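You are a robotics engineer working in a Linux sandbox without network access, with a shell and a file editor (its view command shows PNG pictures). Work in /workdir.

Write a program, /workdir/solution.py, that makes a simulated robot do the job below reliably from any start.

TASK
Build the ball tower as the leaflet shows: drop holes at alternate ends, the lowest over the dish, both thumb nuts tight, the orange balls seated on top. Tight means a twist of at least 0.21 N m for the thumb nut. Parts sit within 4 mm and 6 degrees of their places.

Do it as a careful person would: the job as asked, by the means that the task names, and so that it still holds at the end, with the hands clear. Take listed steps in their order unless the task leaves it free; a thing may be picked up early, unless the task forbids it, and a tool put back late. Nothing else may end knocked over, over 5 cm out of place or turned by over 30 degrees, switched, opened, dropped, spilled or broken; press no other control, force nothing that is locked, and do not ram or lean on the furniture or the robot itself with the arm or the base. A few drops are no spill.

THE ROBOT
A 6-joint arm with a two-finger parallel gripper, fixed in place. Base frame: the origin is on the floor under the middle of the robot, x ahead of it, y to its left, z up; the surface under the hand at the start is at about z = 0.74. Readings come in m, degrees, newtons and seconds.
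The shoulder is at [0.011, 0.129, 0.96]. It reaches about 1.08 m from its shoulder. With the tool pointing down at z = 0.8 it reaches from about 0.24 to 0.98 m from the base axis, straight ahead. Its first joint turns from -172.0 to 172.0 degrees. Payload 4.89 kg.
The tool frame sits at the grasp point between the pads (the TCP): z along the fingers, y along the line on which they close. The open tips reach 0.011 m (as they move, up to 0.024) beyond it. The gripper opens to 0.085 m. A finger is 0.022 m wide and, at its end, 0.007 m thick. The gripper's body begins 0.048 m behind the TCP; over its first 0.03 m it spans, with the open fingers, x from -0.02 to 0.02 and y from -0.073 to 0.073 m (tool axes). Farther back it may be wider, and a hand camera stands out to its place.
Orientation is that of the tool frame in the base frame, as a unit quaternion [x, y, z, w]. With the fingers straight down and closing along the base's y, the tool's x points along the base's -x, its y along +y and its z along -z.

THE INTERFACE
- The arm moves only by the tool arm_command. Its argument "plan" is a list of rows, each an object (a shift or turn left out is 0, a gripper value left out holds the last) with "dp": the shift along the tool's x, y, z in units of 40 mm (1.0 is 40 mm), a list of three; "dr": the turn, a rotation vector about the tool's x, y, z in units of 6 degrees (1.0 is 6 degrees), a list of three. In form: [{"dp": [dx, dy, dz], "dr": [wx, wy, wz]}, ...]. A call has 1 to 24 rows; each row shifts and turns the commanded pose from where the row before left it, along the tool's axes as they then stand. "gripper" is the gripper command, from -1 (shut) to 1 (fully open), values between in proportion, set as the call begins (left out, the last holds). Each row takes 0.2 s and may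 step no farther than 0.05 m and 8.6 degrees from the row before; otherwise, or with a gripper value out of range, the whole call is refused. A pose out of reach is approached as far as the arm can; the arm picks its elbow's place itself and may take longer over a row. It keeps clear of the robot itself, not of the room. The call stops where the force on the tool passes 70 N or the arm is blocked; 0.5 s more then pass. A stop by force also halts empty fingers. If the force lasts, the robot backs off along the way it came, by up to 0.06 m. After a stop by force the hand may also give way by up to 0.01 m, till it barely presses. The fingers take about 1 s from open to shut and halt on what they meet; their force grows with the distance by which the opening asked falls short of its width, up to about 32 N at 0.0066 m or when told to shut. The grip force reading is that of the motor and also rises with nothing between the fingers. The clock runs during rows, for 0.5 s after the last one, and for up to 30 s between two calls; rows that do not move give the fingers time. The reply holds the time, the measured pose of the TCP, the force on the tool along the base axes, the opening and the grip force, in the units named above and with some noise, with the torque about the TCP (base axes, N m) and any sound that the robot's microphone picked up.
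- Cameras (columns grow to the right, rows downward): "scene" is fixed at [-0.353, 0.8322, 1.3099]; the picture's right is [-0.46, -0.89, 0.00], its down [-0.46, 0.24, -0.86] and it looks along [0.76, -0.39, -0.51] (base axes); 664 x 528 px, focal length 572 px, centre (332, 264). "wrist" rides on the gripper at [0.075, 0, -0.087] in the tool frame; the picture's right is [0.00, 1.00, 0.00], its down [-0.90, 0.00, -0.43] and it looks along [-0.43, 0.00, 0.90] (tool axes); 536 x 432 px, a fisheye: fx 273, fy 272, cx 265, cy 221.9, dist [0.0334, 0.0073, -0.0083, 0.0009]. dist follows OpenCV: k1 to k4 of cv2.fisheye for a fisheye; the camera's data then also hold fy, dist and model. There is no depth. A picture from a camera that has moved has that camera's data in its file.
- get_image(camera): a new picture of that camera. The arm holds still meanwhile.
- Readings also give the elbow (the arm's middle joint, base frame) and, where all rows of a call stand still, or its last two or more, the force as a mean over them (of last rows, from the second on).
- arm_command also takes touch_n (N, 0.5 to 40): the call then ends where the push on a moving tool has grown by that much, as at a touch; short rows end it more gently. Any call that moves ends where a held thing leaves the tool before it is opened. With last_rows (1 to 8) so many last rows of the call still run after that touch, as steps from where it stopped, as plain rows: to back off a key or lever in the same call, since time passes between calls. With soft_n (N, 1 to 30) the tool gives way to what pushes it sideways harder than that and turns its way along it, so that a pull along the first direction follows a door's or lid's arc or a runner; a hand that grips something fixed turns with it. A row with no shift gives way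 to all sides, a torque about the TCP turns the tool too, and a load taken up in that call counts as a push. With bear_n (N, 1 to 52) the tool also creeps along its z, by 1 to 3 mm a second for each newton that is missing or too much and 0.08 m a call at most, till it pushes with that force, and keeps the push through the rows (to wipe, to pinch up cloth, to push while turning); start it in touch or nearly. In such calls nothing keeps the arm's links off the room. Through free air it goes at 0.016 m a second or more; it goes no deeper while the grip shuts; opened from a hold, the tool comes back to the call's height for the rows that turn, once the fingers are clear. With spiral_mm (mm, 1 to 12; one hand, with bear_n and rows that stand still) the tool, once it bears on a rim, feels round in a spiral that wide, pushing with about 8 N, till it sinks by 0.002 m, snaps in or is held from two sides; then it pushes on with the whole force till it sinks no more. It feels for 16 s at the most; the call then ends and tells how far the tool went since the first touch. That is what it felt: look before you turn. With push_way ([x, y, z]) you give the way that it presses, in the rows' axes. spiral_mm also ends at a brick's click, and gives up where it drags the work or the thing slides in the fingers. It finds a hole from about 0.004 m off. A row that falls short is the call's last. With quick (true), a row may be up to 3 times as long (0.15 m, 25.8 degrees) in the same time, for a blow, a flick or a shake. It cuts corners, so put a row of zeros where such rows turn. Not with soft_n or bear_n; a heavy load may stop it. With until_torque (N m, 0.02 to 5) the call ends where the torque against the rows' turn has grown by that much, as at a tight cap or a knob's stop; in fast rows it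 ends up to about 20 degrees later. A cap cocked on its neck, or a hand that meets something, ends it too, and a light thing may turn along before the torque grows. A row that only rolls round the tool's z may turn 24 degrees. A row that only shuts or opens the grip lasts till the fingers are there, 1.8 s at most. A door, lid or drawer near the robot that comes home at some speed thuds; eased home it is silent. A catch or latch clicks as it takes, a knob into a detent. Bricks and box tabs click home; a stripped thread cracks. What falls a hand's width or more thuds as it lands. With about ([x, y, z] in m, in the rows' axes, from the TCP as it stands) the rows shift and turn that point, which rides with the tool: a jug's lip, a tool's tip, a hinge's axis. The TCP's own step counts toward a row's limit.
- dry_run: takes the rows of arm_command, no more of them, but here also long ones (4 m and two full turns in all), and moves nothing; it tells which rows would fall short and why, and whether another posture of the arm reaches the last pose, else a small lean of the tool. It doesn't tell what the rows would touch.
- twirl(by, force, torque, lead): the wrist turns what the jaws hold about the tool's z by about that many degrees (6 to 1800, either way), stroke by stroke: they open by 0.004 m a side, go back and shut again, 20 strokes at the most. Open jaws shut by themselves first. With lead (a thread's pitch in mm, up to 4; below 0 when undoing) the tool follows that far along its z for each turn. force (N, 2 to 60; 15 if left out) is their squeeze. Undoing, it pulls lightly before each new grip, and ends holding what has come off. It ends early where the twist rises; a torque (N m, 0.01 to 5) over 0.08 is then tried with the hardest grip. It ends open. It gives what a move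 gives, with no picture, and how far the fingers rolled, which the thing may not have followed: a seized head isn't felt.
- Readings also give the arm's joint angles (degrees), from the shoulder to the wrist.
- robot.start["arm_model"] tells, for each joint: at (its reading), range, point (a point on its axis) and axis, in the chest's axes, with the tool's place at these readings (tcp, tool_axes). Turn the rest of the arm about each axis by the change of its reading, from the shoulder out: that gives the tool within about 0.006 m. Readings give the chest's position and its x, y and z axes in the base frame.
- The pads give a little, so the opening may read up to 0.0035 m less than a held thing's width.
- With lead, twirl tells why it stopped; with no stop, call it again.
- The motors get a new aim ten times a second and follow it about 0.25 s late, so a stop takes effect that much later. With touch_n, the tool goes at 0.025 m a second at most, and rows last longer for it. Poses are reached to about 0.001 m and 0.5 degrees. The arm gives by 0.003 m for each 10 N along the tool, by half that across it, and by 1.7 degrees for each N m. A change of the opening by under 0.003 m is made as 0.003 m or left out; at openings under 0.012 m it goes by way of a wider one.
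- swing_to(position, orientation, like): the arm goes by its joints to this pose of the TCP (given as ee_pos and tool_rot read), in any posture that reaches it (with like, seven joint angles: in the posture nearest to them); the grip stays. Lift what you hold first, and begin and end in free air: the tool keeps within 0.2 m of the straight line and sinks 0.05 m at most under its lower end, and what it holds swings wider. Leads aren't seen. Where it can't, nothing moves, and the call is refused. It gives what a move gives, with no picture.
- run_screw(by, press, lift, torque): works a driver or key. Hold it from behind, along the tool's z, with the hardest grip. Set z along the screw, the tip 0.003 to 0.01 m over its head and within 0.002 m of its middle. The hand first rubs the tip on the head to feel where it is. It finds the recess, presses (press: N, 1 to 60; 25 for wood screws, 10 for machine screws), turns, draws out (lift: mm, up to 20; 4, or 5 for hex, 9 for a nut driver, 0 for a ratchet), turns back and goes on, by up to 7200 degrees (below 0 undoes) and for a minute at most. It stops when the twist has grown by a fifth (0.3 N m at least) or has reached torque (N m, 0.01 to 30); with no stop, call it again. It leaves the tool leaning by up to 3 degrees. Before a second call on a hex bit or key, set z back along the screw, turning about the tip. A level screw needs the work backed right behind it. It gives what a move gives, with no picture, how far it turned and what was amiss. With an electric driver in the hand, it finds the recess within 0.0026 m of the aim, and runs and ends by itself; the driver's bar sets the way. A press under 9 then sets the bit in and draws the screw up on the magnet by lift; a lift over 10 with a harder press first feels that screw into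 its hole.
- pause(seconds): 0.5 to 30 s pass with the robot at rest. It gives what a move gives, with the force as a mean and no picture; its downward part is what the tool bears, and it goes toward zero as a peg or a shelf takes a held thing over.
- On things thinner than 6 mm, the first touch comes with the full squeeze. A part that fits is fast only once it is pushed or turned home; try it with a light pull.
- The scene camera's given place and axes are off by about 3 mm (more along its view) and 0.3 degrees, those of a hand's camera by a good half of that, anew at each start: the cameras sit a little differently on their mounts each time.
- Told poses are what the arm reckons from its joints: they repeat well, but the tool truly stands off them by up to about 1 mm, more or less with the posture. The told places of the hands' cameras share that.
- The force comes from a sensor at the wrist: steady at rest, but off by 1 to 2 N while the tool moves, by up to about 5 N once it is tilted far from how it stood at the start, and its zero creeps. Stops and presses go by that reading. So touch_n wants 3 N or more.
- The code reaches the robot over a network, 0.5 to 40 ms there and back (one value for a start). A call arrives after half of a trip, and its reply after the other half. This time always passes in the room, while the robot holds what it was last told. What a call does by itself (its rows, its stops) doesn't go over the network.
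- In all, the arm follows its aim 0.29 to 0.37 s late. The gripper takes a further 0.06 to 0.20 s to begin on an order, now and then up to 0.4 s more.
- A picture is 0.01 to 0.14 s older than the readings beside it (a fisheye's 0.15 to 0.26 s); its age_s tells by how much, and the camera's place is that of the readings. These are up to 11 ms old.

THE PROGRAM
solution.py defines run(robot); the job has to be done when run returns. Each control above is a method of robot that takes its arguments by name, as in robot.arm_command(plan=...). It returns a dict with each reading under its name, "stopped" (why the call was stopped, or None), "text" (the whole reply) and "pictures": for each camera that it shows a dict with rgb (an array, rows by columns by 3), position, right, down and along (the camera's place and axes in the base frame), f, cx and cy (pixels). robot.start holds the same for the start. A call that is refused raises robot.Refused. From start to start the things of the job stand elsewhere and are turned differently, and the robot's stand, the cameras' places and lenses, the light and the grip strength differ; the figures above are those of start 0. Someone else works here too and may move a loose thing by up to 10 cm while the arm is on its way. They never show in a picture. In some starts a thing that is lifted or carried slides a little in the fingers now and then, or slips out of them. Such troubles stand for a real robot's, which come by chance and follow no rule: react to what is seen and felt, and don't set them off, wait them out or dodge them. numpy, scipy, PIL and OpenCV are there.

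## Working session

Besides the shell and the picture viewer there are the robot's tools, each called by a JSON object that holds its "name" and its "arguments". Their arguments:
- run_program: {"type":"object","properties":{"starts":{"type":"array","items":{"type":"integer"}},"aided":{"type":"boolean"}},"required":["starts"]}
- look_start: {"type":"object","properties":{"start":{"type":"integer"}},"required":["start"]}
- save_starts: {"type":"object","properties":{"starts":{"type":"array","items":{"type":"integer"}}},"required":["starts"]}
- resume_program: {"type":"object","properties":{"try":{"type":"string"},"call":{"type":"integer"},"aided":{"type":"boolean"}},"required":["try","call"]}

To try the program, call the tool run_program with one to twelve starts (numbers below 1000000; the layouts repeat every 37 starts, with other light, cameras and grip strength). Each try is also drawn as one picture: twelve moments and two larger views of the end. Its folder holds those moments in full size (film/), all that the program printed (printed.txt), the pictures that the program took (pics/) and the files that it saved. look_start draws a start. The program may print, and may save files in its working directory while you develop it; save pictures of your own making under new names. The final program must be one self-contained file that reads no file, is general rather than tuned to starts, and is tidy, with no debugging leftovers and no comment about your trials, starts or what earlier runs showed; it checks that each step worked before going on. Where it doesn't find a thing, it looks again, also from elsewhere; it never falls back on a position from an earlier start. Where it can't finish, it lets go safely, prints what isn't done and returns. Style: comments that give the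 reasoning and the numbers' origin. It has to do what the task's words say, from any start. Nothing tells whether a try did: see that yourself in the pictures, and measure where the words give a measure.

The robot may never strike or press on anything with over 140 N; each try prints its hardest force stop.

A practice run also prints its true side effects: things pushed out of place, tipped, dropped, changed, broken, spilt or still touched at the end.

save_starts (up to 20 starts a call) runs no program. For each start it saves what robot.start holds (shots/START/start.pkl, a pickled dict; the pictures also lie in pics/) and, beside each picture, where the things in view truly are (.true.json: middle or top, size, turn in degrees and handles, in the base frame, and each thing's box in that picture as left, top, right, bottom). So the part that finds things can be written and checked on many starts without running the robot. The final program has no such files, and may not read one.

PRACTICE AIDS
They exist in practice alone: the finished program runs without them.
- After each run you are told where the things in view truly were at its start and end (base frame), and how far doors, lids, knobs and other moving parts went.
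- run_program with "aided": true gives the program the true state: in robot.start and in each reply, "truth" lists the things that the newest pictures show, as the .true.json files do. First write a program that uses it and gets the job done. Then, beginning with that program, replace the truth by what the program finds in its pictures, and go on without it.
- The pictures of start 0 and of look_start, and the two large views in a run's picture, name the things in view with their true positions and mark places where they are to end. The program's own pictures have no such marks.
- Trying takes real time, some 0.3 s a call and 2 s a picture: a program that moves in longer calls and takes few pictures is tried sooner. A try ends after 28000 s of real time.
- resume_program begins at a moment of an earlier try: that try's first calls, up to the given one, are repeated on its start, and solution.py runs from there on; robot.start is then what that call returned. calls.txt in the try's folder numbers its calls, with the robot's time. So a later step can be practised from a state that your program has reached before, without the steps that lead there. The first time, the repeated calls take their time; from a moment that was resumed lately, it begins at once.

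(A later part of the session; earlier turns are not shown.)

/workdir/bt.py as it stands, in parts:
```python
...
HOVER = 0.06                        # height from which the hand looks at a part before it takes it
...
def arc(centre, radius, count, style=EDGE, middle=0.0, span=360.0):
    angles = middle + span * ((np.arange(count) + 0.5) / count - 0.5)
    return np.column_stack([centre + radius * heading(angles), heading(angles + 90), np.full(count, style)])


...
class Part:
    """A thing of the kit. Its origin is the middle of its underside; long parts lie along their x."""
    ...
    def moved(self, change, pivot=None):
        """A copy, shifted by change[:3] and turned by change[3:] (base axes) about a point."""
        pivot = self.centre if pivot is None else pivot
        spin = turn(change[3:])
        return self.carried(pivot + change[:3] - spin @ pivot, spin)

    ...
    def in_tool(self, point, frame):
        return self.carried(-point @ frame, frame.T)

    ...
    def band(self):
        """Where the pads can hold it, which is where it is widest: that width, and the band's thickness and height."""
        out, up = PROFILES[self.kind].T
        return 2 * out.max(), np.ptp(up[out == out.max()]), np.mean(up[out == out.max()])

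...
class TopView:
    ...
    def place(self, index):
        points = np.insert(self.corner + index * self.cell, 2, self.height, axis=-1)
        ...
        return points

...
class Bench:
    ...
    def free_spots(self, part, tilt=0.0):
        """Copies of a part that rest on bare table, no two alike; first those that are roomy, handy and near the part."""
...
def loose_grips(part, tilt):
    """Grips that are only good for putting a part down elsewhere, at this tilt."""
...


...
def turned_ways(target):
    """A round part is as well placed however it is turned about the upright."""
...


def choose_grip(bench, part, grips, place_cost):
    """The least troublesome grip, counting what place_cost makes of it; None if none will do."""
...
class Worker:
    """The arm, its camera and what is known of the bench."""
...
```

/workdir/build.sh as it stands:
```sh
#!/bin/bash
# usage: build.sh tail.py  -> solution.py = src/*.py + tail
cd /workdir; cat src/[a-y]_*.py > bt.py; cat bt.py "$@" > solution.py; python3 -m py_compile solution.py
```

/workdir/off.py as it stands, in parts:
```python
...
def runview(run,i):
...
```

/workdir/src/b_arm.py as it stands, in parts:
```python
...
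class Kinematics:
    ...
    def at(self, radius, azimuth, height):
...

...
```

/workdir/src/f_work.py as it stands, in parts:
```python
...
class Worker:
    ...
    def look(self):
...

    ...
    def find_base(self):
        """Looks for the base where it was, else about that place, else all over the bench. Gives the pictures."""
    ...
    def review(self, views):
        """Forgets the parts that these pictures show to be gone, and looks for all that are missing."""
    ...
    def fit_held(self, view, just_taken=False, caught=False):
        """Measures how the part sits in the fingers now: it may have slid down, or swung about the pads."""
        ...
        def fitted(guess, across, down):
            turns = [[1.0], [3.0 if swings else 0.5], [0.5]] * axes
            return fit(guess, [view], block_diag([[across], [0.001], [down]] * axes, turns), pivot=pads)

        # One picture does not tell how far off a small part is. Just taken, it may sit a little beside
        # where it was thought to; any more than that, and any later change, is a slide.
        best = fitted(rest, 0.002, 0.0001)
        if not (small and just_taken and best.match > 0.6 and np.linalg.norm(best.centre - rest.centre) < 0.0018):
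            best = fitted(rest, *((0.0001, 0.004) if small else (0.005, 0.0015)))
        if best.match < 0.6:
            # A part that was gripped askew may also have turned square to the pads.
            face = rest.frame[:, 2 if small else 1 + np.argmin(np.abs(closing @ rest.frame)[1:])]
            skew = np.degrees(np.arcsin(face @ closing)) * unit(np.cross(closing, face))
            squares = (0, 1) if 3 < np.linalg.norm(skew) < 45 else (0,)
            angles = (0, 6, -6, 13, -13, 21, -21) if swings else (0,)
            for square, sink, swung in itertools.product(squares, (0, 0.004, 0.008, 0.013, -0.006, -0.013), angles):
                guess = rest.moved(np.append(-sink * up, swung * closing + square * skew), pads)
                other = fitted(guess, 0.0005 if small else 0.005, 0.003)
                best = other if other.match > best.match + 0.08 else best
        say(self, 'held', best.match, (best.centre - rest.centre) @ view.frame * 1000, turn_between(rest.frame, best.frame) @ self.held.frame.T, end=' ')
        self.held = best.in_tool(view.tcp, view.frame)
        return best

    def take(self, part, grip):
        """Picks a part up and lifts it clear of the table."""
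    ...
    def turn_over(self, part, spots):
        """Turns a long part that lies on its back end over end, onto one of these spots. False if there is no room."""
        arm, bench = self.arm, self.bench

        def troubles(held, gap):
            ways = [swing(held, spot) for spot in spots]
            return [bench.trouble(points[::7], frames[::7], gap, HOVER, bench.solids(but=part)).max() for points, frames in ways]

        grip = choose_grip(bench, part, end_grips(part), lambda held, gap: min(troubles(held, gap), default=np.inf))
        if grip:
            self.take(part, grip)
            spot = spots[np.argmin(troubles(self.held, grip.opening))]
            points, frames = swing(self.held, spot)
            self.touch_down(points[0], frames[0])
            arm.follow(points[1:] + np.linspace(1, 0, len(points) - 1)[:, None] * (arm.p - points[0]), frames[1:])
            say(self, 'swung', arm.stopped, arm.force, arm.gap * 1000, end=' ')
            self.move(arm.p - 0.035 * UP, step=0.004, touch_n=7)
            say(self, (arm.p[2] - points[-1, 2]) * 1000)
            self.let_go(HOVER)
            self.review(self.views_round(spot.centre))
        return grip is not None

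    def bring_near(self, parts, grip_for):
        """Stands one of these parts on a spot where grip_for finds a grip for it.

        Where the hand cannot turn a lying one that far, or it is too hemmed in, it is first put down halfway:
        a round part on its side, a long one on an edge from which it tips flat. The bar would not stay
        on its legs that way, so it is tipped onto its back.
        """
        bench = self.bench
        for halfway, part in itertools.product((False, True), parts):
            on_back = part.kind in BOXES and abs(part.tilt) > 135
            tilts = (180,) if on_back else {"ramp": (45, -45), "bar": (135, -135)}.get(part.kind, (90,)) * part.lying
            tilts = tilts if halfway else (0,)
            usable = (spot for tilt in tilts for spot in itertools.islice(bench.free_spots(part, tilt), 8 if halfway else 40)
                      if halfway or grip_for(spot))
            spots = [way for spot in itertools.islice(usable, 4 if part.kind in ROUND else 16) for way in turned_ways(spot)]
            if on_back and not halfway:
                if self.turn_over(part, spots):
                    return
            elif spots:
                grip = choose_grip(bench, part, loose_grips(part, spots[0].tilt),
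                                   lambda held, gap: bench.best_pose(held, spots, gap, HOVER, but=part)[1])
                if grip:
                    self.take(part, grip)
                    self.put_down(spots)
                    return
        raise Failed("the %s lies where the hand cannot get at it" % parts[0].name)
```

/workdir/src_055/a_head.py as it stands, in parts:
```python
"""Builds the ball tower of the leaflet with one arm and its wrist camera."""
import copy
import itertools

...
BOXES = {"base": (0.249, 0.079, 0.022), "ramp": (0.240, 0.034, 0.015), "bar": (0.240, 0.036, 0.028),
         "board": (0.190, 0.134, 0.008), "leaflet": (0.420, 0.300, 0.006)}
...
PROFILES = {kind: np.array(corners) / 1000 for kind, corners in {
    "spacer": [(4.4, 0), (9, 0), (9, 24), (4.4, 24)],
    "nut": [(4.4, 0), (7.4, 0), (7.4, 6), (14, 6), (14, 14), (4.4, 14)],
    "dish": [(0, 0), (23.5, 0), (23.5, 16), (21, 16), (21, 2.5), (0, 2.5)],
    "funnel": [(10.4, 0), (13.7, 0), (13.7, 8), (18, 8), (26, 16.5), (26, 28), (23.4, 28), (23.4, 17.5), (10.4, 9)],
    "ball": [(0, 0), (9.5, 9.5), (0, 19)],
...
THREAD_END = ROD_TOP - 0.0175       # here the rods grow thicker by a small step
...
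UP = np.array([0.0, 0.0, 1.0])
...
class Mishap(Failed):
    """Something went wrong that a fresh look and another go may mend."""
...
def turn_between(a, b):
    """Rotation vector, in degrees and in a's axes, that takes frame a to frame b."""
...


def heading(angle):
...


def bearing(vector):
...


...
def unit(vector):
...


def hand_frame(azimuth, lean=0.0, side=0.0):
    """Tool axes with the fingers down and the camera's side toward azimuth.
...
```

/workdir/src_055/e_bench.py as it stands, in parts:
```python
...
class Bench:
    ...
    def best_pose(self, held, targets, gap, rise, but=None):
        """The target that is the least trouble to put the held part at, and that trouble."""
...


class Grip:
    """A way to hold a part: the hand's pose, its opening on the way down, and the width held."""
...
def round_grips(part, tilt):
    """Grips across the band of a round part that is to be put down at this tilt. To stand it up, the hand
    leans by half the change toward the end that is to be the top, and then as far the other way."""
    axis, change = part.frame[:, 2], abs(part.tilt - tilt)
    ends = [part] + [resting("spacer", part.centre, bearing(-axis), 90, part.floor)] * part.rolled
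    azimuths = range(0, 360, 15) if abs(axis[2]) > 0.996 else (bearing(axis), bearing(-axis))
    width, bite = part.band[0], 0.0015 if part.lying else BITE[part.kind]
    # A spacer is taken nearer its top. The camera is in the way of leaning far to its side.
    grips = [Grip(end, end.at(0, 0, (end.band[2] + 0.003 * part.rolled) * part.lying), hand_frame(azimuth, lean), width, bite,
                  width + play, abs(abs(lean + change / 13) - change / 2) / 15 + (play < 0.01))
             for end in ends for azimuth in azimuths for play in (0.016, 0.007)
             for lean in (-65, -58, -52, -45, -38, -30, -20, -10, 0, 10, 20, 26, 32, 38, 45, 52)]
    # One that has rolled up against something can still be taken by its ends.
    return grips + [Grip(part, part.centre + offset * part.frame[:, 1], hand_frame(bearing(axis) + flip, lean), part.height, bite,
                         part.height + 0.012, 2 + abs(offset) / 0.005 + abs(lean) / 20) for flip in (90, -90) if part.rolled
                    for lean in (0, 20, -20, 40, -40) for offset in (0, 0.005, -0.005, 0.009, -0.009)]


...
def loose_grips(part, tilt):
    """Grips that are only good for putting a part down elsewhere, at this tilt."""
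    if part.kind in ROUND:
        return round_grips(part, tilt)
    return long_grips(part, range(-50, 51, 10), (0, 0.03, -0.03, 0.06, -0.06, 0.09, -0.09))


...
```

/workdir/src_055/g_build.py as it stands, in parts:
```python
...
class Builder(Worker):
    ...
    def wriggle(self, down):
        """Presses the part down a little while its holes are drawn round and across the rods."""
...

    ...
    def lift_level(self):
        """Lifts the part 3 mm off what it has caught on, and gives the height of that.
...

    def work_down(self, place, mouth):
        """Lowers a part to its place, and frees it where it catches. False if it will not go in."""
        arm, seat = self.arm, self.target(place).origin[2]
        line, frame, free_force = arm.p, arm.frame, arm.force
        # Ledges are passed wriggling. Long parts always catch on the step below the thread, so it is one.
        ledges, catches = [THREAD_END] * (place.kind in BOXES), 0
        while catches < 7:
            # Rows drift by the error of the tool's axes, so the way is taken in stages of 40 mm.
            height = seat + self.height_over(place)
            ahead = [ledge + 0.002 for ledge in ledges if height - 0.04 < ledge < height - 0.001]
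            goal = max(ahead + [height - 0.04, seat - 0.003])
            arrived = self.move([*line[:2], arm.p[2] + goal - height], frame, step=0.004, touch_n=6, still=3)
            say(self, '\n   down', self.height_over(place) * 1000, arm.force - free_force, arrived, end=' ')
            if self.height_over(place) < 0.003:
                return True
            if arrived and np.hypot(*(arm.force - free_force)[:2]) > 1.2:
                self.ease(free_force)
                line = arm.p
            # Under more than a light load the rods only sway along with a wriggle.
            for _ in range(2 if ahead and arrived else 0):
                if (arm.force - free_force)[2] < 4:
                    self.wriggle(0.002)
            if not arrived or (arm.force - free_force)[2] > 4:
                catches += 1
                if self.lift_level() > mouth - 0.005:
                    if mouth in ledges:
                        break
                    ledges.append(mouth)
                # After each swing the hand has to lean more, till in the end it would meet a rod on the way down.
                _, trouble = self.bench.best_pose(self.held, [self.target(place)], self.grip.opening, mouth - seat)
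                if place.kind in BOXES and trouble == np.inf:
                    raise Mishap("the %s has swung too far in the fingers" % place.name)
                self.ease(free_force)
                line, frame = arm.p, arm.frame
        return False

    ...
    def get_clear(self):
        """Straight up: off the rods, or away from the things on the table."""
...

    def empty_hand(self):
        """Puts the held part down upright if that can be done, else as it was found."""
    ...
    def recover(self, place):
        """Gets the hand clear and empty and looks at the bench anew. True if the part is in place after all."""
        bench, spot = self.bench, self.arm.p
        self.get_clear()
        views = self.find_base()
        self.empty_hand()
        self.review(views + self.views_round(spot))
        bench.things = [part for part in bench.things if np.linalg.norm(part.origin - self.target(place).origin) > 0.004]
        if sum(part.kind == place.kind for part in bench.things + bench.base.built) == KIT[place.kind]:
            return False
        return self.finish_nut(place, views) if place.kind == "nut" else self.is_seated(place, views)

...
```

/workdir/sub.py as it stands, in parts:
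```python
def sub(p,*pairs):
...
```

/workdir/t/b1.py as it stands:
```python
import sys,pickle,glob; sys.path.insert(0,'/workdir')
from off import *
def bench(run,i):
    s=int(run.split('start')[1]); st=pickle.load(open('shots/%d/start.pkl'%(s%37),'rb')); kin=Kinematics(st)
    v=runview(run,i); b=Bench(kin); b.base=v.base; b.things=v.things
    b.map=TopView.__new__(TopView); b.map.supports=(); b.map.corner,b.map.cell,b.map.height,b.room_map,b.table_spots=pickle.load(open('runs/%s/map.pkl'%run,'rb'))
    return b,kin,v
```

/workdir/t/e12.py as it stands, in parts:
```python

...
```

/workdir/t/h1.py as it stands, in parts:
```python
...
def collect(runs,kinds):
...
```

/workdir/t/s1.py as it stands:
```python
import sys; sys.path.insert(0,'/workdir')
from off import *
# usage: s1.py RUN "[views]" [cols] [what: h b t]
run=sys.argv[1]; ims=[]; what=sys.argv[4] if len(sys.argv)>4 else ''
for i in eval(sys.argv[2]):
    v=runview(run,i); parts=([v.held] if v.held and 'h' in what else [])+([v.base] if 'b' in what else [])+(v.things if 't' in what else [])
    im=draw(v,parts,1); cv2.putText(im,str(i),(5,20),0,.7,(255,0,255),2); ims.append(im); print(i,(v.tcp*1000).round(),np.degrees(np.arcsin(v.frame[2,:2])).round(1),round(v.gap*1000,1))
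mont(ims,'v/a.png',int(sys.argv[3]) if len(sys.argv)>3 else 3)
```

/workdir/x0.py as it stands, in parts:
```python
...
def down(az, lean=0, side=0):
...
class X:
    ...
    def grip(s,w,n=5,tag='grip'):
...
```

View /workdir/v/a.png

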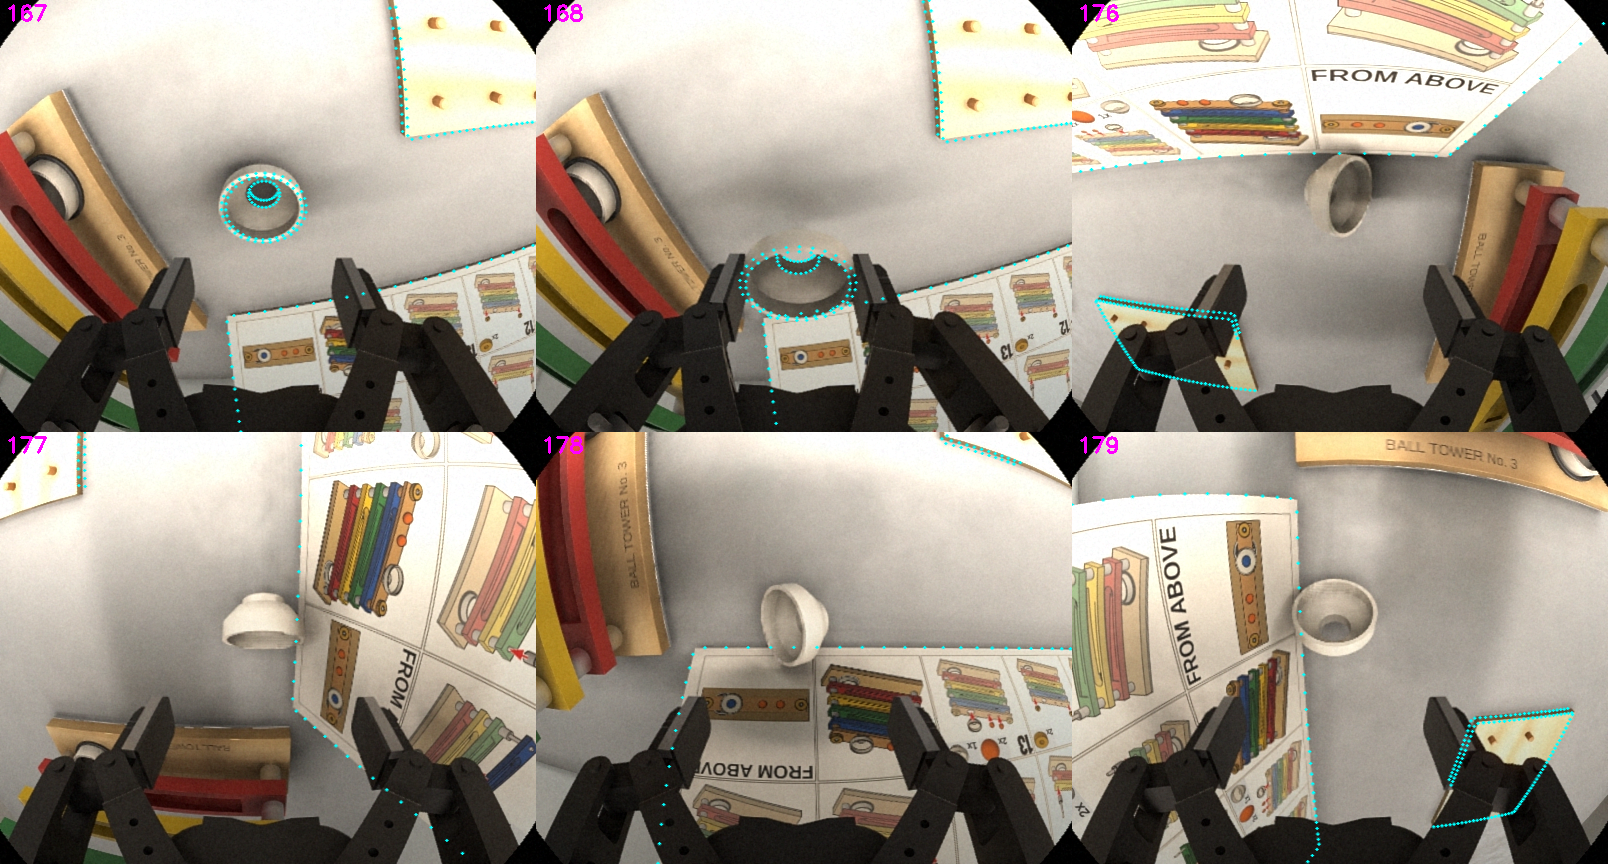

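```bash
cd /workdir && cp -r src src_056 && python3 - <<'E'
from sub import sub
sub('src/e_bench.py',
("""    grips = [Grip(end, end.at(0, 0, (end.band[2] + 0.003 * part.rolled) * part.lying), hand_frame(azimuth, lean), width, bite,
                  width + play, abs(abs(lean + change / 13) - change / 2) / 15 + (play < 0.01))
             for end in ends for azimuth in azimuths for play in (0.016, 0.007)
             for lean in (-65, -58, -52, -45, -38, -30, -20, -10, 0, 10, 20, 26, 32, 38, 45, 52)]
    # One that has rolled up against something can still be taken by its ends.
    return grips + [Grip(part, part.centre + offset * part.frame[:, 1], hand_frame(bearing(axis) + flip, lean), part.height, bite,
                         part.height + 0.012, 2 + abs(offset) / 0.005 + abs(lean) / 20) for flip in (90, -90) if part.rolled
                    for lean in (0, 20, -20, 40, -40) for offset in (0, 0.005, -0.005, 0.009, -0.009)]
""","""    return [Grip(end, end.at(0, 0, (end.band[2] + 0.003 * part.rolled) * part.lying), hand_frame(azimuth, lean), width, bite,
                 width + play, abs(abs(lean + change / 13) - change / 2) / 15 + (play < 0.01))
            for end in ends for azimuth in azimuths for play in (0.016, 0.007)
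            for lean in (-65, -58, -52, -45, -38, -30, -20, -10, 0, 10, 20, 26, 32, 38, 45, 52)]


def rough_grips(part):
    \"\"\"Grips from any side, between its outermost points, on a round part that has rolled up against something.\"\"\"
    rims = part.at(np.vstack([arc(z * UP, radius, 36)[:, :3] for radius, z in PROFILES[part.kind]]))
    grips = []
    for azimuth in range(0, 360, 15):
        along = rims @ heading(azimuth + 90)
        first, last = rims[along < along.min() + 0.001].mean(0), rims[along > along.max() - 0.001].mean(0)
        askew = np.degrees(np.arccos(min(1, unit(last - first) @ heading(azimuth + 90))))
        middle = np.append((first + last)[:2] / 2, min(first[2], last[2]))
        # It may turn in the fingers till they hold it where it is thinnest.
        grips += [Grip(part, middle + offset * heading(azimuth), hand_frame(azimuth, lean), min(part.height, part.band[0]), 0.0015,
                       round(np.ptp(along) + 0.01, 3), 4 + askew / 10 + abs(offset) / 0.005 + abs(lean) / 20)
                  for lean in (0, 20, -20, 40, -40) for offset in (0, 0.005, -0.005, 0.009, -0.009)]
    return grips
"""),
("""        return round_grips(part, tilt)
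""","""        return round_grips(part, tilt) + (rough_grips(part) if abs(part.tilt - tilt) < 5 else [])
"""))
sub('src/f_work.py',
("""{"ramp": (45, -45), "bar": (135, -135)}.get(part.kind, (90,)) * part.lying""","""{"ramp": (45, -45), "bar": (135, -135)}.get(part.kind, (min(part.tilt, 90),)) * part.lying"""),
("""        if best.match < 0.6:
            # A part that was gripped askew""","""        if just_taken and not small and best.match < 0.68:
            # Its sides match as well if it was pushed along its length while the hand came down.
            for shift in np.linspace(-0.1, 0.1, 26):
                other = fitted(rest.moved(np.append(shift * rest.frame[:, 0], 0 * UP)), 0.005, 0.0015)
                best = other if other.match > best.match + 0.08 else best
        if best.match < 0.6:
            # A part that was gripped askew"""),
("""            angles = (0, 6, -6, 13, -13, 21, -21) if swings else (0,)
""","""            angles = (0, 6, -6, 13, -13, 21, -21) + (29, -29, 37, -37) * caught if swings else (0,)
"""))
sub('src/g_build.py',
("""                    self.take(part, grip)
                    return bench.best_pose(self.held, targets, grip.opening, rise)[0].in_tool(bench.base.origin, bench.base.frame)
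""","""                    self.take(part, grip)
                    target, trouble = bench.best_pose(self.held, targets, grip.opening, rise)
                    if trouble == np.inf and np.linalg.norm(self.held.centre - grip.held.centre) > 0.005:
                        raise Mishap("the %s sits badly in the fingers" % part.name)
                    return target.in_tool(bench.base.origin, bench.base.frame)
"""),
("""    def work_down(self, place, mouth):""","""    def has_swung(self):
        \"\"\"Whether the part has turned in the fingers by over a degree. That takes too little force to be felt.\"\"\"
        before = self.held
        self.fit_held(self.look(), caught=True)
        swung, self.held = np.linalg.norm(turn_between(before.frame, self.held.frame)) > 1, before
        return swung

    def work_down(self, place, mouth):"""),
("""        ledges, catches = [THREAD_END] * (place.kind in BOXES), 0
""","""        ledges, catches = [THREAD_END] * (place.kind in BOXES), 0
        # With only one end on its rod, a long part would wedge at about 3 degrees. So it is checked well before that.
        check = gate = [mouth - 0.0035] * (place.kind in BOXES)
"""),
("""            goal = max(ahead + [height - 0.04, seat - 0.003])
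""","""            goal = max(ahead + check + [height - 0.04, seat - 0.003])
"""),
("""            for _ in range(2 if ahead and arrived else 0):
                if (arm.force - free_force)[2] < 4:
                    self.wriggle(0.002)
            if not arrived or (arm.force - free_force)[2] > 4:
                catches += 1
                if self.lift_level() > mouth - 0.005:
                    if mouth in ledges:
                        break
                    ledges.append(mouth)
""","""            for _ in range(2 if goal in ahead and arrived else 0):
                if (arm.force - free_force)[2] < 4:
                    self.wriggle(0.002)
            caught = not arrived or (arm.force - free_force)[2] > 4
            if goal in check and not caught:
                caught, check = self.has_swung(), []
            if caught:
                catches += 1
                if self.lift_level() > mouth - 0.005:
                    if mouth in ledges:
                        break
                    ledges, check = ledges + [mouth], gate
"""),
("""        self.get_clear()
        views = self.find_base()
        self.empty_hand()
        self.review(""","""        self.get_clear()
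        if self.held:
            # The way down has to keep off the base, but the part may hide that from the camera.
            with contextlib.suppress(Failed):
                self.find_base()
            self.empty_hand()
        views = self.find_base()
        self.review("""))
sub('src/a_head.py',("import copy\n","import contextlib\nimport copy\n"))
E
./build.sh t/dev.py t/e9.py; cat t/h1.py | head -40
```

```text
"""in-hand fits replayed on logged runs, against the truth"""
import sys,os,re,bt; sys.path.insert(0,'/workdir')
from off import *
bt.say=lambda *a,**k:None
def episodes(run,kinds):
    fs=sorted(glob.glob(f'/workdir/runs/{run}/view*.pkl')); ep=[]; 
    for f in fs:
        st=pickle.load(open(f,'rb'))[4]; i=int(f[-7:-4])
        if st['held'] and st['held'][0] in kinds: ep.append(i)
        elif ep: yield ep; ep=[]
    if ep: yield ep
def truth_of(v,part):
    T=[t for t in v.st['truth'] or [] if KIND.get(t['name'][:3])==part.kind and t['tilt']<170 and np.linalg.norm(np.array(t['centre'])-v.tcp)<.06]
    return min(T,key=lambda t:np.linalg.norm(np.array(t['centre'])-part.centre)) if T else None
def collect(runs,kinds):
    out=[]
    for run in runs:
        for ep in episodes(run,kinds): out.append((run,ep))
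    return out
def replay(run,ep,fit_held):
    w=Worker.__new__(Worker); res=[]
    for n,i in enumerate(ep[:8]):
        v=runview(run,i)
        if n==0:
            w.held=Part(*v.st['held']); g=v.st['grip']; w.grip=Grip.__new__(Grip); w.grip.__dict__.update(g); w.grip.held=Part(*g['held']); w.grip.part=w.held.carried(v.tcp,v.frame)
        p=w.held.carried(v.tcp,v.frame); t=truth_of(v,p)
        near=v.base and min(np.hypot(*(p.centre-v.base.at(x,0,0))[:2]) for x in (-ROD_X,0,ROD_X,FUNNEL_X))<.02
        touched=bool(n and near and Part(*v.st['held']).carried(v.tcp,v.frame).origin[2]<ROD_TOP+.015)
        if n and not touched and v.tcp[2]>1.015 and not near and p.kind in ROUND: continue
        r=fit_held(w,v,n==0,touched)
        if t: res.append((i,n==0,touched,r.match,(r.centre-t['centre'])@turn([0,0,bearing(v.frame[:,0])])*1000,abs(r.tilt),t['tilt'],r,v))
    return res
if __name__=='__main__':
    runs=[f.split('/')[-1] for f in sorted(glob.glob('/workdir/runs/0[45][0-9]_start*')) if os.path.exists(f+'/view030.pkl') and f.split('/')[-1][:3]>='043']
    E=collect(runs,sys.argv[1].split(',')); pickle.dump(E,open('/tmp/eps_%s.pkl'%sys.argv[1],'wb')); print(len(E))
    R=[]
    for run,ep in E:
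        for r in replay(run,ep,lambda w,v,j,t: w.fit_held(v,j,t)):
            R.append([r[1],r[2],r[3],*r[4],r[5],r[6]])
            if np.linalg.norm(r[4])>3.5 or abs(r[5]-r[6])>5: print(run,*[np.round(np.array(x,float),2) for x in r[:7]])
```

```bash
cd /workdir && cat > t/h2.py <<'E'
import sys,time; sys.path.insert(0,'/workdir'); sys.path.insert(0,'/workdir/t')
from h1 import *
runs=[f.split('/')[-1] for f in sorted(glob.glob('/workdir/runs/05[0136]_start*'))][int(sys.argv[1])::2]
n=0; T=[]
for run,ep in collect(runs,['ramp','bar']):
    v=runview(run,ep[0]); w=Worker.__new__(Worker); w.held=Part(*v.st['held']); g=v.st['grip']; w.grip=Grip.__new__(Grip); w.grip.__dict__.update(g); w.grip.held=Part(*g['held']); w.grip.part=v.held
    t0=time.process_time(); r=w.fit_held(v,True); T.append(time.process_time()-t0); n+=1
    tr=[t for t in v.st['truth'] or [] if t['name'].startswith(r.name.replace('bar','top'))]
    d=(r.centre-v.held.centre)@v.held.frame*1000
    if r.match<.55 or np.abs(d).max()>3: print(run,ep[0],r.name,'w%.0f'%(g['width']*1000),round(r.match,2),d.round(1),'err',tr and ((r.centre-tr[0]['centre'])@r.frame*1000).round(1),flush=True)
print(n,np.percentile(T,[50,90,100]))
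E
python3 t/h2.py 0 > /tmp/a.txt & python3 t/h2.py 1 > /tmp/b.txt; wait; cat /tmp/a.txt /tmp/b.txt
python3 - <<'E'
import sys,time; sys.path.insert(0,'/workdir/t')
from b1 import *
import bt; bt.say=lambda *a,**k:None
b,kin,v=bench('056_start86',180)
p=[p for p in b.things if p.kind=='funnel'][0]; t=time.time()
spots=[w for s in itertools.islice(b.free_spots(p,p.tilt),4) for w in turned_ways(s)]
g=choose_grip(b,p,loose_grips(p,spots[0].tilt),lambda held,gap:b.best_pose(held,spots,gap,HOVER,but=p)[1])
print(g and (g.point,bearing(g.frame[:,1]),np.degrees(np.arcsin(g.frame[2,0])),g.cost,g.opening,g.width),time.time()-t)
E
```

```text
050_start52 86 bar w4 0.78 [-0.1 -3.3  4. ] err [-0.5 -0.3  0.8]
053_start103 115 bar w36 0.53 [-0.4  0.4  1.1] err [0.  0.4 1.6]
053_start106 84 bar w4 0.69 [0.4 2.7 3.1] err [-0.2  0.   0.6]
053_start145 70 blue w6 0.33 [ 0.2 -0.8 -0.1] err [ 0.4 -0.9 -5. ]
056_start74 55 red w34 0.82 [-96.2   0.7   0.4] err [ 1.   1.1 -0. ]
056_start79 46 yellow w6 0.69 [-0.2 -1.5  4.5] err [ 0.5 -0.8 -0.8]
056_start85 43 yellow w6 0.87 [0.5 0.6 7. ] err [ 0.1  0.2 -0. ]
93 [0.02 0.87 1.27]
051_start104 43 yellow w6 0.74 [ 0.3 -0.9  5.6] err [ 0.3 -0.6 -1.2]
051_start78 105 bar w4 0.68 [1.4 4.3 5.9] err [-0.3  0.1 -0. ]
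051_start97 182 bar w4 0.65 [  3.1 -13.8   1.1] err [-0.8 -3.6 -9.8]
053_start82 90 bar w4 0.75 [1.  5.  7.4] err [-0.3  0.6  0.6]
056_start135 75 bar w36 0.52 [-0.4 -0.3  0.5] err [-0.4 -0.5  0.1]
056_start83 30 red w6 0.52 [0.8 2.5 2.9] err [ 0.3  0.9 -4.7]
056_start86 145 bar w4 0.65 [0.8 2.9 4.8] err [0.3 0.3 0.8]
115 [0.02 0.74 1.24]
(array([0.69, 0.53, 0.77]), np.float64(90.0), np.float64(-40.00000000000001), np.float64(7.2904934899165), np.float64(0.059), 0.028) 0.2633640766143799
```

```bash
cd /workdir; echo "{86:('056',180,0,1),74:('056',54,0,1),121:('056',68,0,2)}" > resume.txt; ./build.sh t/dev.py t/e12.py; grep -n get_image runs/056_start86/calls.txt | tail -2;  sed -n 143,152p runs/056_start74/calls.txt | tr '\n' ';'; echo; sed -n 291,299p runs/056_start121/calls.txt | tr '\n' ';'; python3 - <<'E'
import sys; sys.path.insert(0,'/workdir')
from off import *
for r,i in (('056_start74',54),('056_start121',68),('056_start86',180)):
    v=runview(r,i); print(v.st['built'],v.st['calls'],[p.name for p in v.things])
E
```

```text
744:744 1961.5 s get_image
745:745 1968.1 s get_image
143 287.4 s arm_command;144 289.9 s arm_command;145 289.9 s get_image;146 293.2 s arm_command;147 296.5 s arm_command;148 299.6 s arm_command;149 299.6 s get_image;150 302.9 s arm_command;151 305.1 s arm_command;152 307.5 s arm_command;
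291 616.5 s arm_command;292 618.9 s arm_command;293 618.9 s get_image;294 621.1 s arm_command;295 624.3 s arm_command;296 627.3 s arm_command;297 627.3 s get_image;298 630.5 s arm_command;299 632.5 s arm_command;3 149 ['leaflet', 'leaflet', 'board', 'red', 'yellow', 'blue', 'green', 'bar', 'funnel', 'nut', 'nut', 'ball', 'ball', 'spacer', 'spacer', 'spacer', 'spacer', 'spacer', 'spacer']
12 297 ['leaflet', 'leaflet', 'board', 'blue', 'bar', 'funnel', 'nut', 'nut', 'ball', 'ball']
18 745 ['leaflet', 'leaflet', 'board', 'funnel']
```

{"name": "resume_program", "arguments": {"try": "056_start86", "call": 745, "aided": true}}

```text
start 86: the program ran to its end; ended at 2202 s after 107 calls; force stops 0; side effects: none; picture: runs/057_start86/film.png
truly, at the start (base frame, m): tower base middle [0.77, 0.37, 0.851], turned -131.0 degrees; catch dish middle [0.473, 0.706, 0.748], turned 46.0 degrees; metal spacer middle [0.416, 0.748, 0.752], turned 100.0 degrees; metal spacer middle [0.235, 0.535, 0.752], turned -13.0 degrees; red tower ramp middle [0.792, 0.043, 0.747], turned 79.0 degrees; metal spacer middle [0.388, 0.294, 0.752], turned -163.0 degrees; metal spacer middle [0.331, 0.327, 0.752], turned 115.0 degrees; yellow tower ramp middle [0.94, 0.221, 0.747], turned -47.0 degrees; metal spacer middle [0.25, 0.591, 0.752], turned 3.0 degrees; metal spacer middle [0.359, 0.405, 0.752], turned -5.0 degrees; green tower ramp middle [0.644, 0.232, 0.747], turned -46.0 degrees; metal spacer middle [0.383, 0.624, 0.76], turned -21.0 degrees; metal spacer middle [0.552, 0.355, 0.752], turned -104.0 degrees; blue tower ramp middle [0.884, 0.193, 0.747], turned 137.0 degrees; top bar middle [1.007, 0.304, 0.754], turned -70.0 degrees; orange ball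 middle [0.356, 0.537, 0.755], turned 135.0 degrees
truly, at the end (base frame, m): tower base middle [0.73, 0.365, 0.851], turned -134.0 degrees; catch dish middle [0.683, 0.316, 0.769], turned 9.0 degrees; metal spacer middle [0.656, 0.288, 0.851], turned -2.0 degrees; metal spacer middle [0.656, 0.288, 0.812], turned -57.0 degrees; red tower ramp middle [0.73, 0.365, 0.792], turned -134.0 degrees; metal spacer middle [0.656, 0.288, 0.773], turned 148.0 degrees; metal spacer middle [0.804, 0.443, 0.773], turned 80.0 degrees; yellow tower ramp middle [0.73, 0.366, 0.831], turned 46.0 degrees; metal spacer middle [0.656, 0.287, 0.89], turned 121.0 degrees; metal spacer middle [0.805, 0.444, 0.812], turned -35.0 degrees; green tower ramp middle [0.731, 0.366, 0.87], turned -134.0 degrees; metal spacer middle [0.805, 0.443, 0.851], turned -57.0 degrees; metal spacer middle [0.805, 0.443, 0.89], turned -45.0 degrees; blue tower ramp middle [0.73, 0.365, 0.909], turned 46.0 degrees; top bar middle [0.73, 0.365, 0.931], turned -134.0 degrees; orange ball middle [0.773, 0.41, 0.951], turned 135.0 degrees
                                                                                                                                                                                                                                                                                                                                                                                                                                                                                                                                                                                                                                                                                                                                                                                                                                                                                                                                                                                                                                                                                                                                                                                                                                                                                                                                 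                                                                                                                                                                                                                                                                                                                                                                                                                                                                                                                                                                                                                                                                                                                                                                                                                                                                                                                                                                                                                                                                                                                                                                                                                                                      
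DONE cpu 37
```

{"name": "resume_program", "arguments": {"try": "056_start74", "call": 145, "aided": true}}

```text
start 74: the program ran to its end; ended at 465 s after 84 calls; force stops 0; side effects: none; picture: runs/058_start74/film.png
truly, at the start (base frame, m): tower base middle [0.527, 0.424, 0.851], turned -46.0 degrees; catch dish middle [0.351, 0.789, 0.748], turned 38.0 degrees; metal spacer middle [0.359, 0.61, 0.748], turned 124.0 degrees; metal spacer middle [0.269, 0.573, 0.76], turned -137.0 degrees; red tower ramp middle [0.54, 0.079, 0.747], turned -59.0 degrees; metal spacer middle [0.362, 0.368, 0.752], turned -95.0 degrees; metal spacer middle [0.614, 0.477, 0.752], turned -74.0 degrees; yellow tower ramp middle [0.788, 0.355, 0.747], turned -44.0 degrees; metal spacer middle [0.471, 0.599, 0.752], turned 177.0 degrees; metal spacer middle [0.259, 0.52, 0.76], turned 31.0 degrees; green tower ramp middle [0.682, 0.116, 0.747], turned 133.0 degrees; metal spacer middle [0.587, 0.535, 0.752], turned -3.0 degrees; metal spacer middle [0.448, 0.323, 0.752], turned 173.0 degrees; blue tower ramp middle [0.724, 0.226, 0.747], turned 129.0 degrees; top bar middle [0.837, 0.509, 0.754], turned -178.0 degrees; orange ball middle [0.16, 0.778, 0.749], turned 72.0 degrees
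truly, at the end (base frame, m): tower base middle [0.527, 0.424, 0.851], turned -46.0 degrees; catch dish middle [0.574, 0.375, 0.769], turned 68.0 degrees; metal spacer middle [0.359, 0.61, 0.748], turned 124.0 degrees; metal spacer middle [0.269, 0.573, 0.76], turned -137.0 degrees; red tower ramp middle [0.527, 0.425, 0.792], turned -47.0 degrees; metal spacer middle [0.453, 0.503, 0.773], turned -95.0 degrees; metal spacer middle [0.614, 0.477, 0.752], turned -74.0 degrees; yellow tower ramp middle [0.788, 0.355, 0.747], turned -44.0 degrees; metal spacer middle [0.471, 0.599, 0.752], turned 177.0 degrees; metal spacer middle [0.259, 0.52, 0.76], turned 31.0 degrees; green tower ramp middle [0.682, 0.116, 0.747], turned 133.0 degrees; metal spacer middle [0.587, 0.535, 0.752], turned -3.0 degrees; blue tower ramp middle [0.724, 0.226, 0.747], turned 129.0 degrees; top bar middle [0.837, 0.509, 0.754], turned -178.0 degrees; orange ball middle [0.16, 0.778, 0.749], turned 72.0 degrees; orange ball middle [0.22, 0.589, 0.755], turned 120.0 degrees
                                                                                                                                                                                                                                                                                                                                                                                                                                                                                                                                                                                                                                                                                                                                                                                                                                                                                                                                                                                                                                                                                                                                                                                                                                                                                                                                                                                   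                                                                                                                                                                                                                                                                                                                                                                                                                                                                                                                                                                                                                                                                                                                                                                                                                                                                                                                                                                                                                                                                                                                                                                                                     
DONE cpu 5
```

{"name": "resume_program", "arguments": {"try": "056_start121", "call": 293, "aided": true}}

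```text
start 121: the program ran to its end; ended at 782 s after 80 calls; force stops 0; side effects: none; picture: runs/059_start121/film.png
truly, at the start (base frame, m): tower base middle [0.54, 0.406, 0.851], turned -45.0 degrees; catch dish middle [0.38, 0.798, 0.748], turned 21.0 degrees; metal spacer middle [0.277, 0.375, 0.752], turned 129.0 degrees; metal spacer middle [0.273, 0.641, 0.76], turned 1.0 degrees; red tower ramp middle [0.772, 0.173, 0.747], turned -43.0 degrees; metal spacer middle [0.192, 0.493, 0.752], turned 14.0 degrees; metal spacer middle [0.42, 0.362, 0.752], turned -56.0 degrees; yellow tower ramp middle [0.836, 0.231, 0.747], turned -50.0 degrees; metal spacer middle [0.452, 0.685, 0.752], turned 61.0 degrees; metal spacer middle [0.455, 0.537, 0.752], turned -105.0 degrees; green tower ramp middle [0.613, 0.018, 0.747], turned -65.0 degrees; metal spacer middle [0.391, 0.517, 0.76], turned -78.0 degrees; metal spacer middle [0.477, 0.657, 0.752], turned 131.0 degrees; blue tower ramp middle [0.649, 0.489, 0.747], turned -19.0 degrees; top bar middle [0.937, 0.378, 0.754], turned -73.0 degrees; orange ball middle [0.247, 0.716, 0.749], turned -146.0 degrees
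truly, at the end (base frame, m): tower base middle [0.54, 0.406, 0.851], turned -45.0 degrees; catch dish middle [0.589, 0.357, 0.769], turned 97.0 degrees; metal spacer middle [0.463, 0.482, 0.773], turned 108.0 degrees; metal spacer middle [0.617, 0.329, 0.851], turned -33.0 degrees; red tower ramp middle [0.541, 0.406, 0.792], turned -45.0 degrees; metal spacer middle [0.465, 0.483, 0.812], turned -4.0 degrees; yellow tower ramp middle [0.541, 0.405, 0.831], turned 135.0 degrees; metal spacer middle [0.616, 0.33, 0.89], turned 16.0 degrees; metal spacer middle [0.464, 0.483, 0.851], turned -35.0 degrees; green tower ramp middle [0.54, 0.407, 0.87], turned -45.0 degrees; metal spacer middle [0.617, 0.329, 0.812], turned -122.0 degrees; metal spacer middle [0.464, 0.483, 0.89], turned 76.0 degrees; blue tower ramp middle [0.54, 0.406, 0.909], turned 135.0 degrees; top bar middle [0.54, 0.406, 0.931], turned -45.0 degrees; orange ball middle [0.247, 0.716, 0.749], turned -146.0 degrees; orange ball middle [0.412, 0.726, 0.749], turned -16.0 degrees
                                                                                                                                                                                                                                                                                                                                                                                                                                                                                                                                                                                                                                                                                                                                                                                                                                                                                                                                                                                                                                                                                                                                                                                                                                                                                                                                                                                     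                                                                                                                                                                                                                                                                                                                                                                                                                                                                                                                                                                                                                                                                                                                                                                                                                                                                                                                                                                                                                                                                                                                                                                                                   
DONE cpu 8
```

```bash
cd /workdir && for r in 057_start86 058_start74 059_start121; do echo == $r; cut -c1-430 runs/$r/printed.txt | grep -v '^ *$' | head -24; done
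```

```text
== 057_start86
take funnel 53 [-40.   0.] 0.52 [-0.41  0.7 ] gap 47.3 38.7 held 0.34 [0.13 0.67 0.08] [-0.04  1.53 -0.02] low 83 0 put -0.38 | t1993 c11 v1
missing funnel 1 [(array([835.57, 857.93, 754.  ]), 180, 0.44, 6), (array([1008.78,  724.31,  754.  ]), 0, 0.37, 26), (array([380.71, 776.64, 754.  ]), 180, 0.37, 0)] | t2007 c20 v4
inspect funnel [835.57 857.93 754.  ] 180 0.44 4 -> (array([841.82, 856.74, 766.  ]), 90, 0.22) | t2029 c29 v8
inspect funnel [380.71 776.64 754.  ] 180 0.37 4 -> (array([380.71, 777.08, 754.  ]), 180, 0.17) | t2064 c40 v12
missing funnel 1 [(array([380.71, 776.64, 754.  ]), 180, 0.37, 0)] | t2064 c40 v12
missing funnel 1 [(array([630.38, 496.28, 759.37]), 53, 0.59, 229), (array([834.56, 815.43, 754.  ]), 0, 0.37, 0)] | t2112 c68 v25
inspect funnel [630.38 496.28 759.37] 53 0.59 4 -> (array([630.43, 496.11, 759.37]), 53, 0.53) | t2141 c77 v29
take funnel 53 [-20.   0.] 0.63 [ 0.05 -0.09] gap 49.9 37.7 held 0.58 [0.14 0.34 0.37] [ 0.09  0.63 -0.  ] low 77 0 put 1.01 | t2170 c88 v31
take funnel 0 [0. 0.] 0.78 [0.8  0.55] gap 49.9 38.0 held 0.53 [-0.    0.34  0.31] [ 0.02 -0.29 -0.  ] low 60 121 held 0.59 [-0.    0.05  0.03] [ 0.08 -0.13 -0.  ] sight 0.76 [-0.37  0.48] settle 1 [ 0.2  -0.04] -0.0 
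   down -0.44 [-0.92 -0.06  4.77] True 
 SEATED funnel 0.87/0.5  | t2202 c107 v35
DONE cpu 37
== 058_start74
take red 0 [6. 0.] 0.87 [0.84 0.34] gap 33.9 42.9 held 0.84 [95.31  0.54  8.95] [ 0.05  0.52 -0.  ] Trying again, since the red sits badly in the fingers.
MISHAP | t307 c8 v1
low 51 293 tower (0.4093159317860555, array([119.19, 296.27,   0.  ])) tower (0.661052563198618, array([ 0.17, -0.74,  0.  ])) put -0.43 | t358 c32 v8
tower (0.7032133219692047, array([-0.36, -0.18,  0.  ])) take red 0 [6. 0.] 0.9 [ 0.2  -0.99] gap 33.9 38.9 held 0.75 [-0.52  0.62  0.43] [-0.02  0.68  0.23] low 57 167 held 0.77 [-0.04 -0.05  0.11] [0.01 0.13 0.04] held 0.76 [-0.    0.06  0.06] [ 0.06  0.02 -0.04] sight 0.8 [0.44 0.02] 0.8 settle 5 [0.34 0.11] -0.05 
   down 173.7 [0.12 0.2  0.05] True held 0.78 [-0.05 -0.02 -0.23] [ 0.01 -0.12  0.01] 
   down 161.7 [0.22 0.14 0.28] True 
   down 117.8 [1.29 1.52 1.2 ] True ease [-0.07  0.    0.28] 
   down 78.3 [ 0.41 -0.39  0.58] True 
   down 38.4 [ 0.15 -0.04  0.55] True 
   down 0.0 [ 2.64 -2.11  3.82] True 
 SEATED red 0.83/0.6  | t465 c84 v21
DONE cpu 5
== 059_start121
take blue 0 [18.  0.] 0.84 [0.24 0.05] gap 34.0 28.3 held 0.87 [-0.53  0.21 -0.43] [ 0.08  0.22 -0.25] held 0.86 [0.01 0.03 0.23] [-0.03 -0.03 -0.02] held 0.86 [-0.12 -0.06 -0.12] [0.1  0.1  0.02] sight 0.72 [-0.21  0.34] 0.68 settle 3 [-0.04  0.19] 0.13 
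   down 57.39 [ 0.41 -0.03  3.03] True held 0.88 [0.01 0.05 0.01] [-0.02 -1.04  0.03] held 0.88 [-0.    0.04  0.05] [-0.04 -1.05  0.02] level [-0.87 -0.98  0.  ] -0.28 
   down 62.3 [-0.11  0.51 -0.69] True 
   down 56.3 [-2.2  -0.51  1.29] True ease [-1.66 -0.99  1.05] ease [ 0.1   0.67 -0.6 ] held 0.87 [-0.12 -0.03  0.1 ] [ 0.02 -0.37 -0.13] 
   down 44.5 [-0.37  0.41  0.55] True 
   down 1.2 [-0.32  0.84 -0.15] True 
 SEATED blue 0.81/1.7  | t690 c37 v7
take bar 0 [0. 9.] 0.71 [ 0.15 -0.16] gap 3.2 25.9 held 0.58 [ 0.1   2.18 -2.64] [-8.85 -0.72 -0.07] low 187 0 put 1.18 | t725 c50 v9
take bar 0 [0. 0.] 0.83 [-0.45 -0.05] gap 36.0 26.7 held 0.56 [-0.34  0.32 -1.14] [ 0.06 -0.01  0.31] low 196 217 held 0.55 [ 0.27 -0.04 -0.44] [-0.14 -0.3   0.05] held 0.6 [-0.49  0.09  0.33] [-0.04  0.16 -0.01] sight 0.76 [-0.21 -0.82] 0.79 settle 2 [-0.02  0.17] 0.13 
   down 41.75 [ 0.69 -0.34 -0.02] True held 0.56 [ 0.2   0.02 -0.1 ] [ 0.03 -0.23  0.  ] 
   down 29.25 [-0.12 -0.34 -0.32] True 
   down 0.05 [-0.64 -0.68  0.35] False 
 SEATED bar 0.72/0.5  | t782 c80 v15
DONE cpu 8
```

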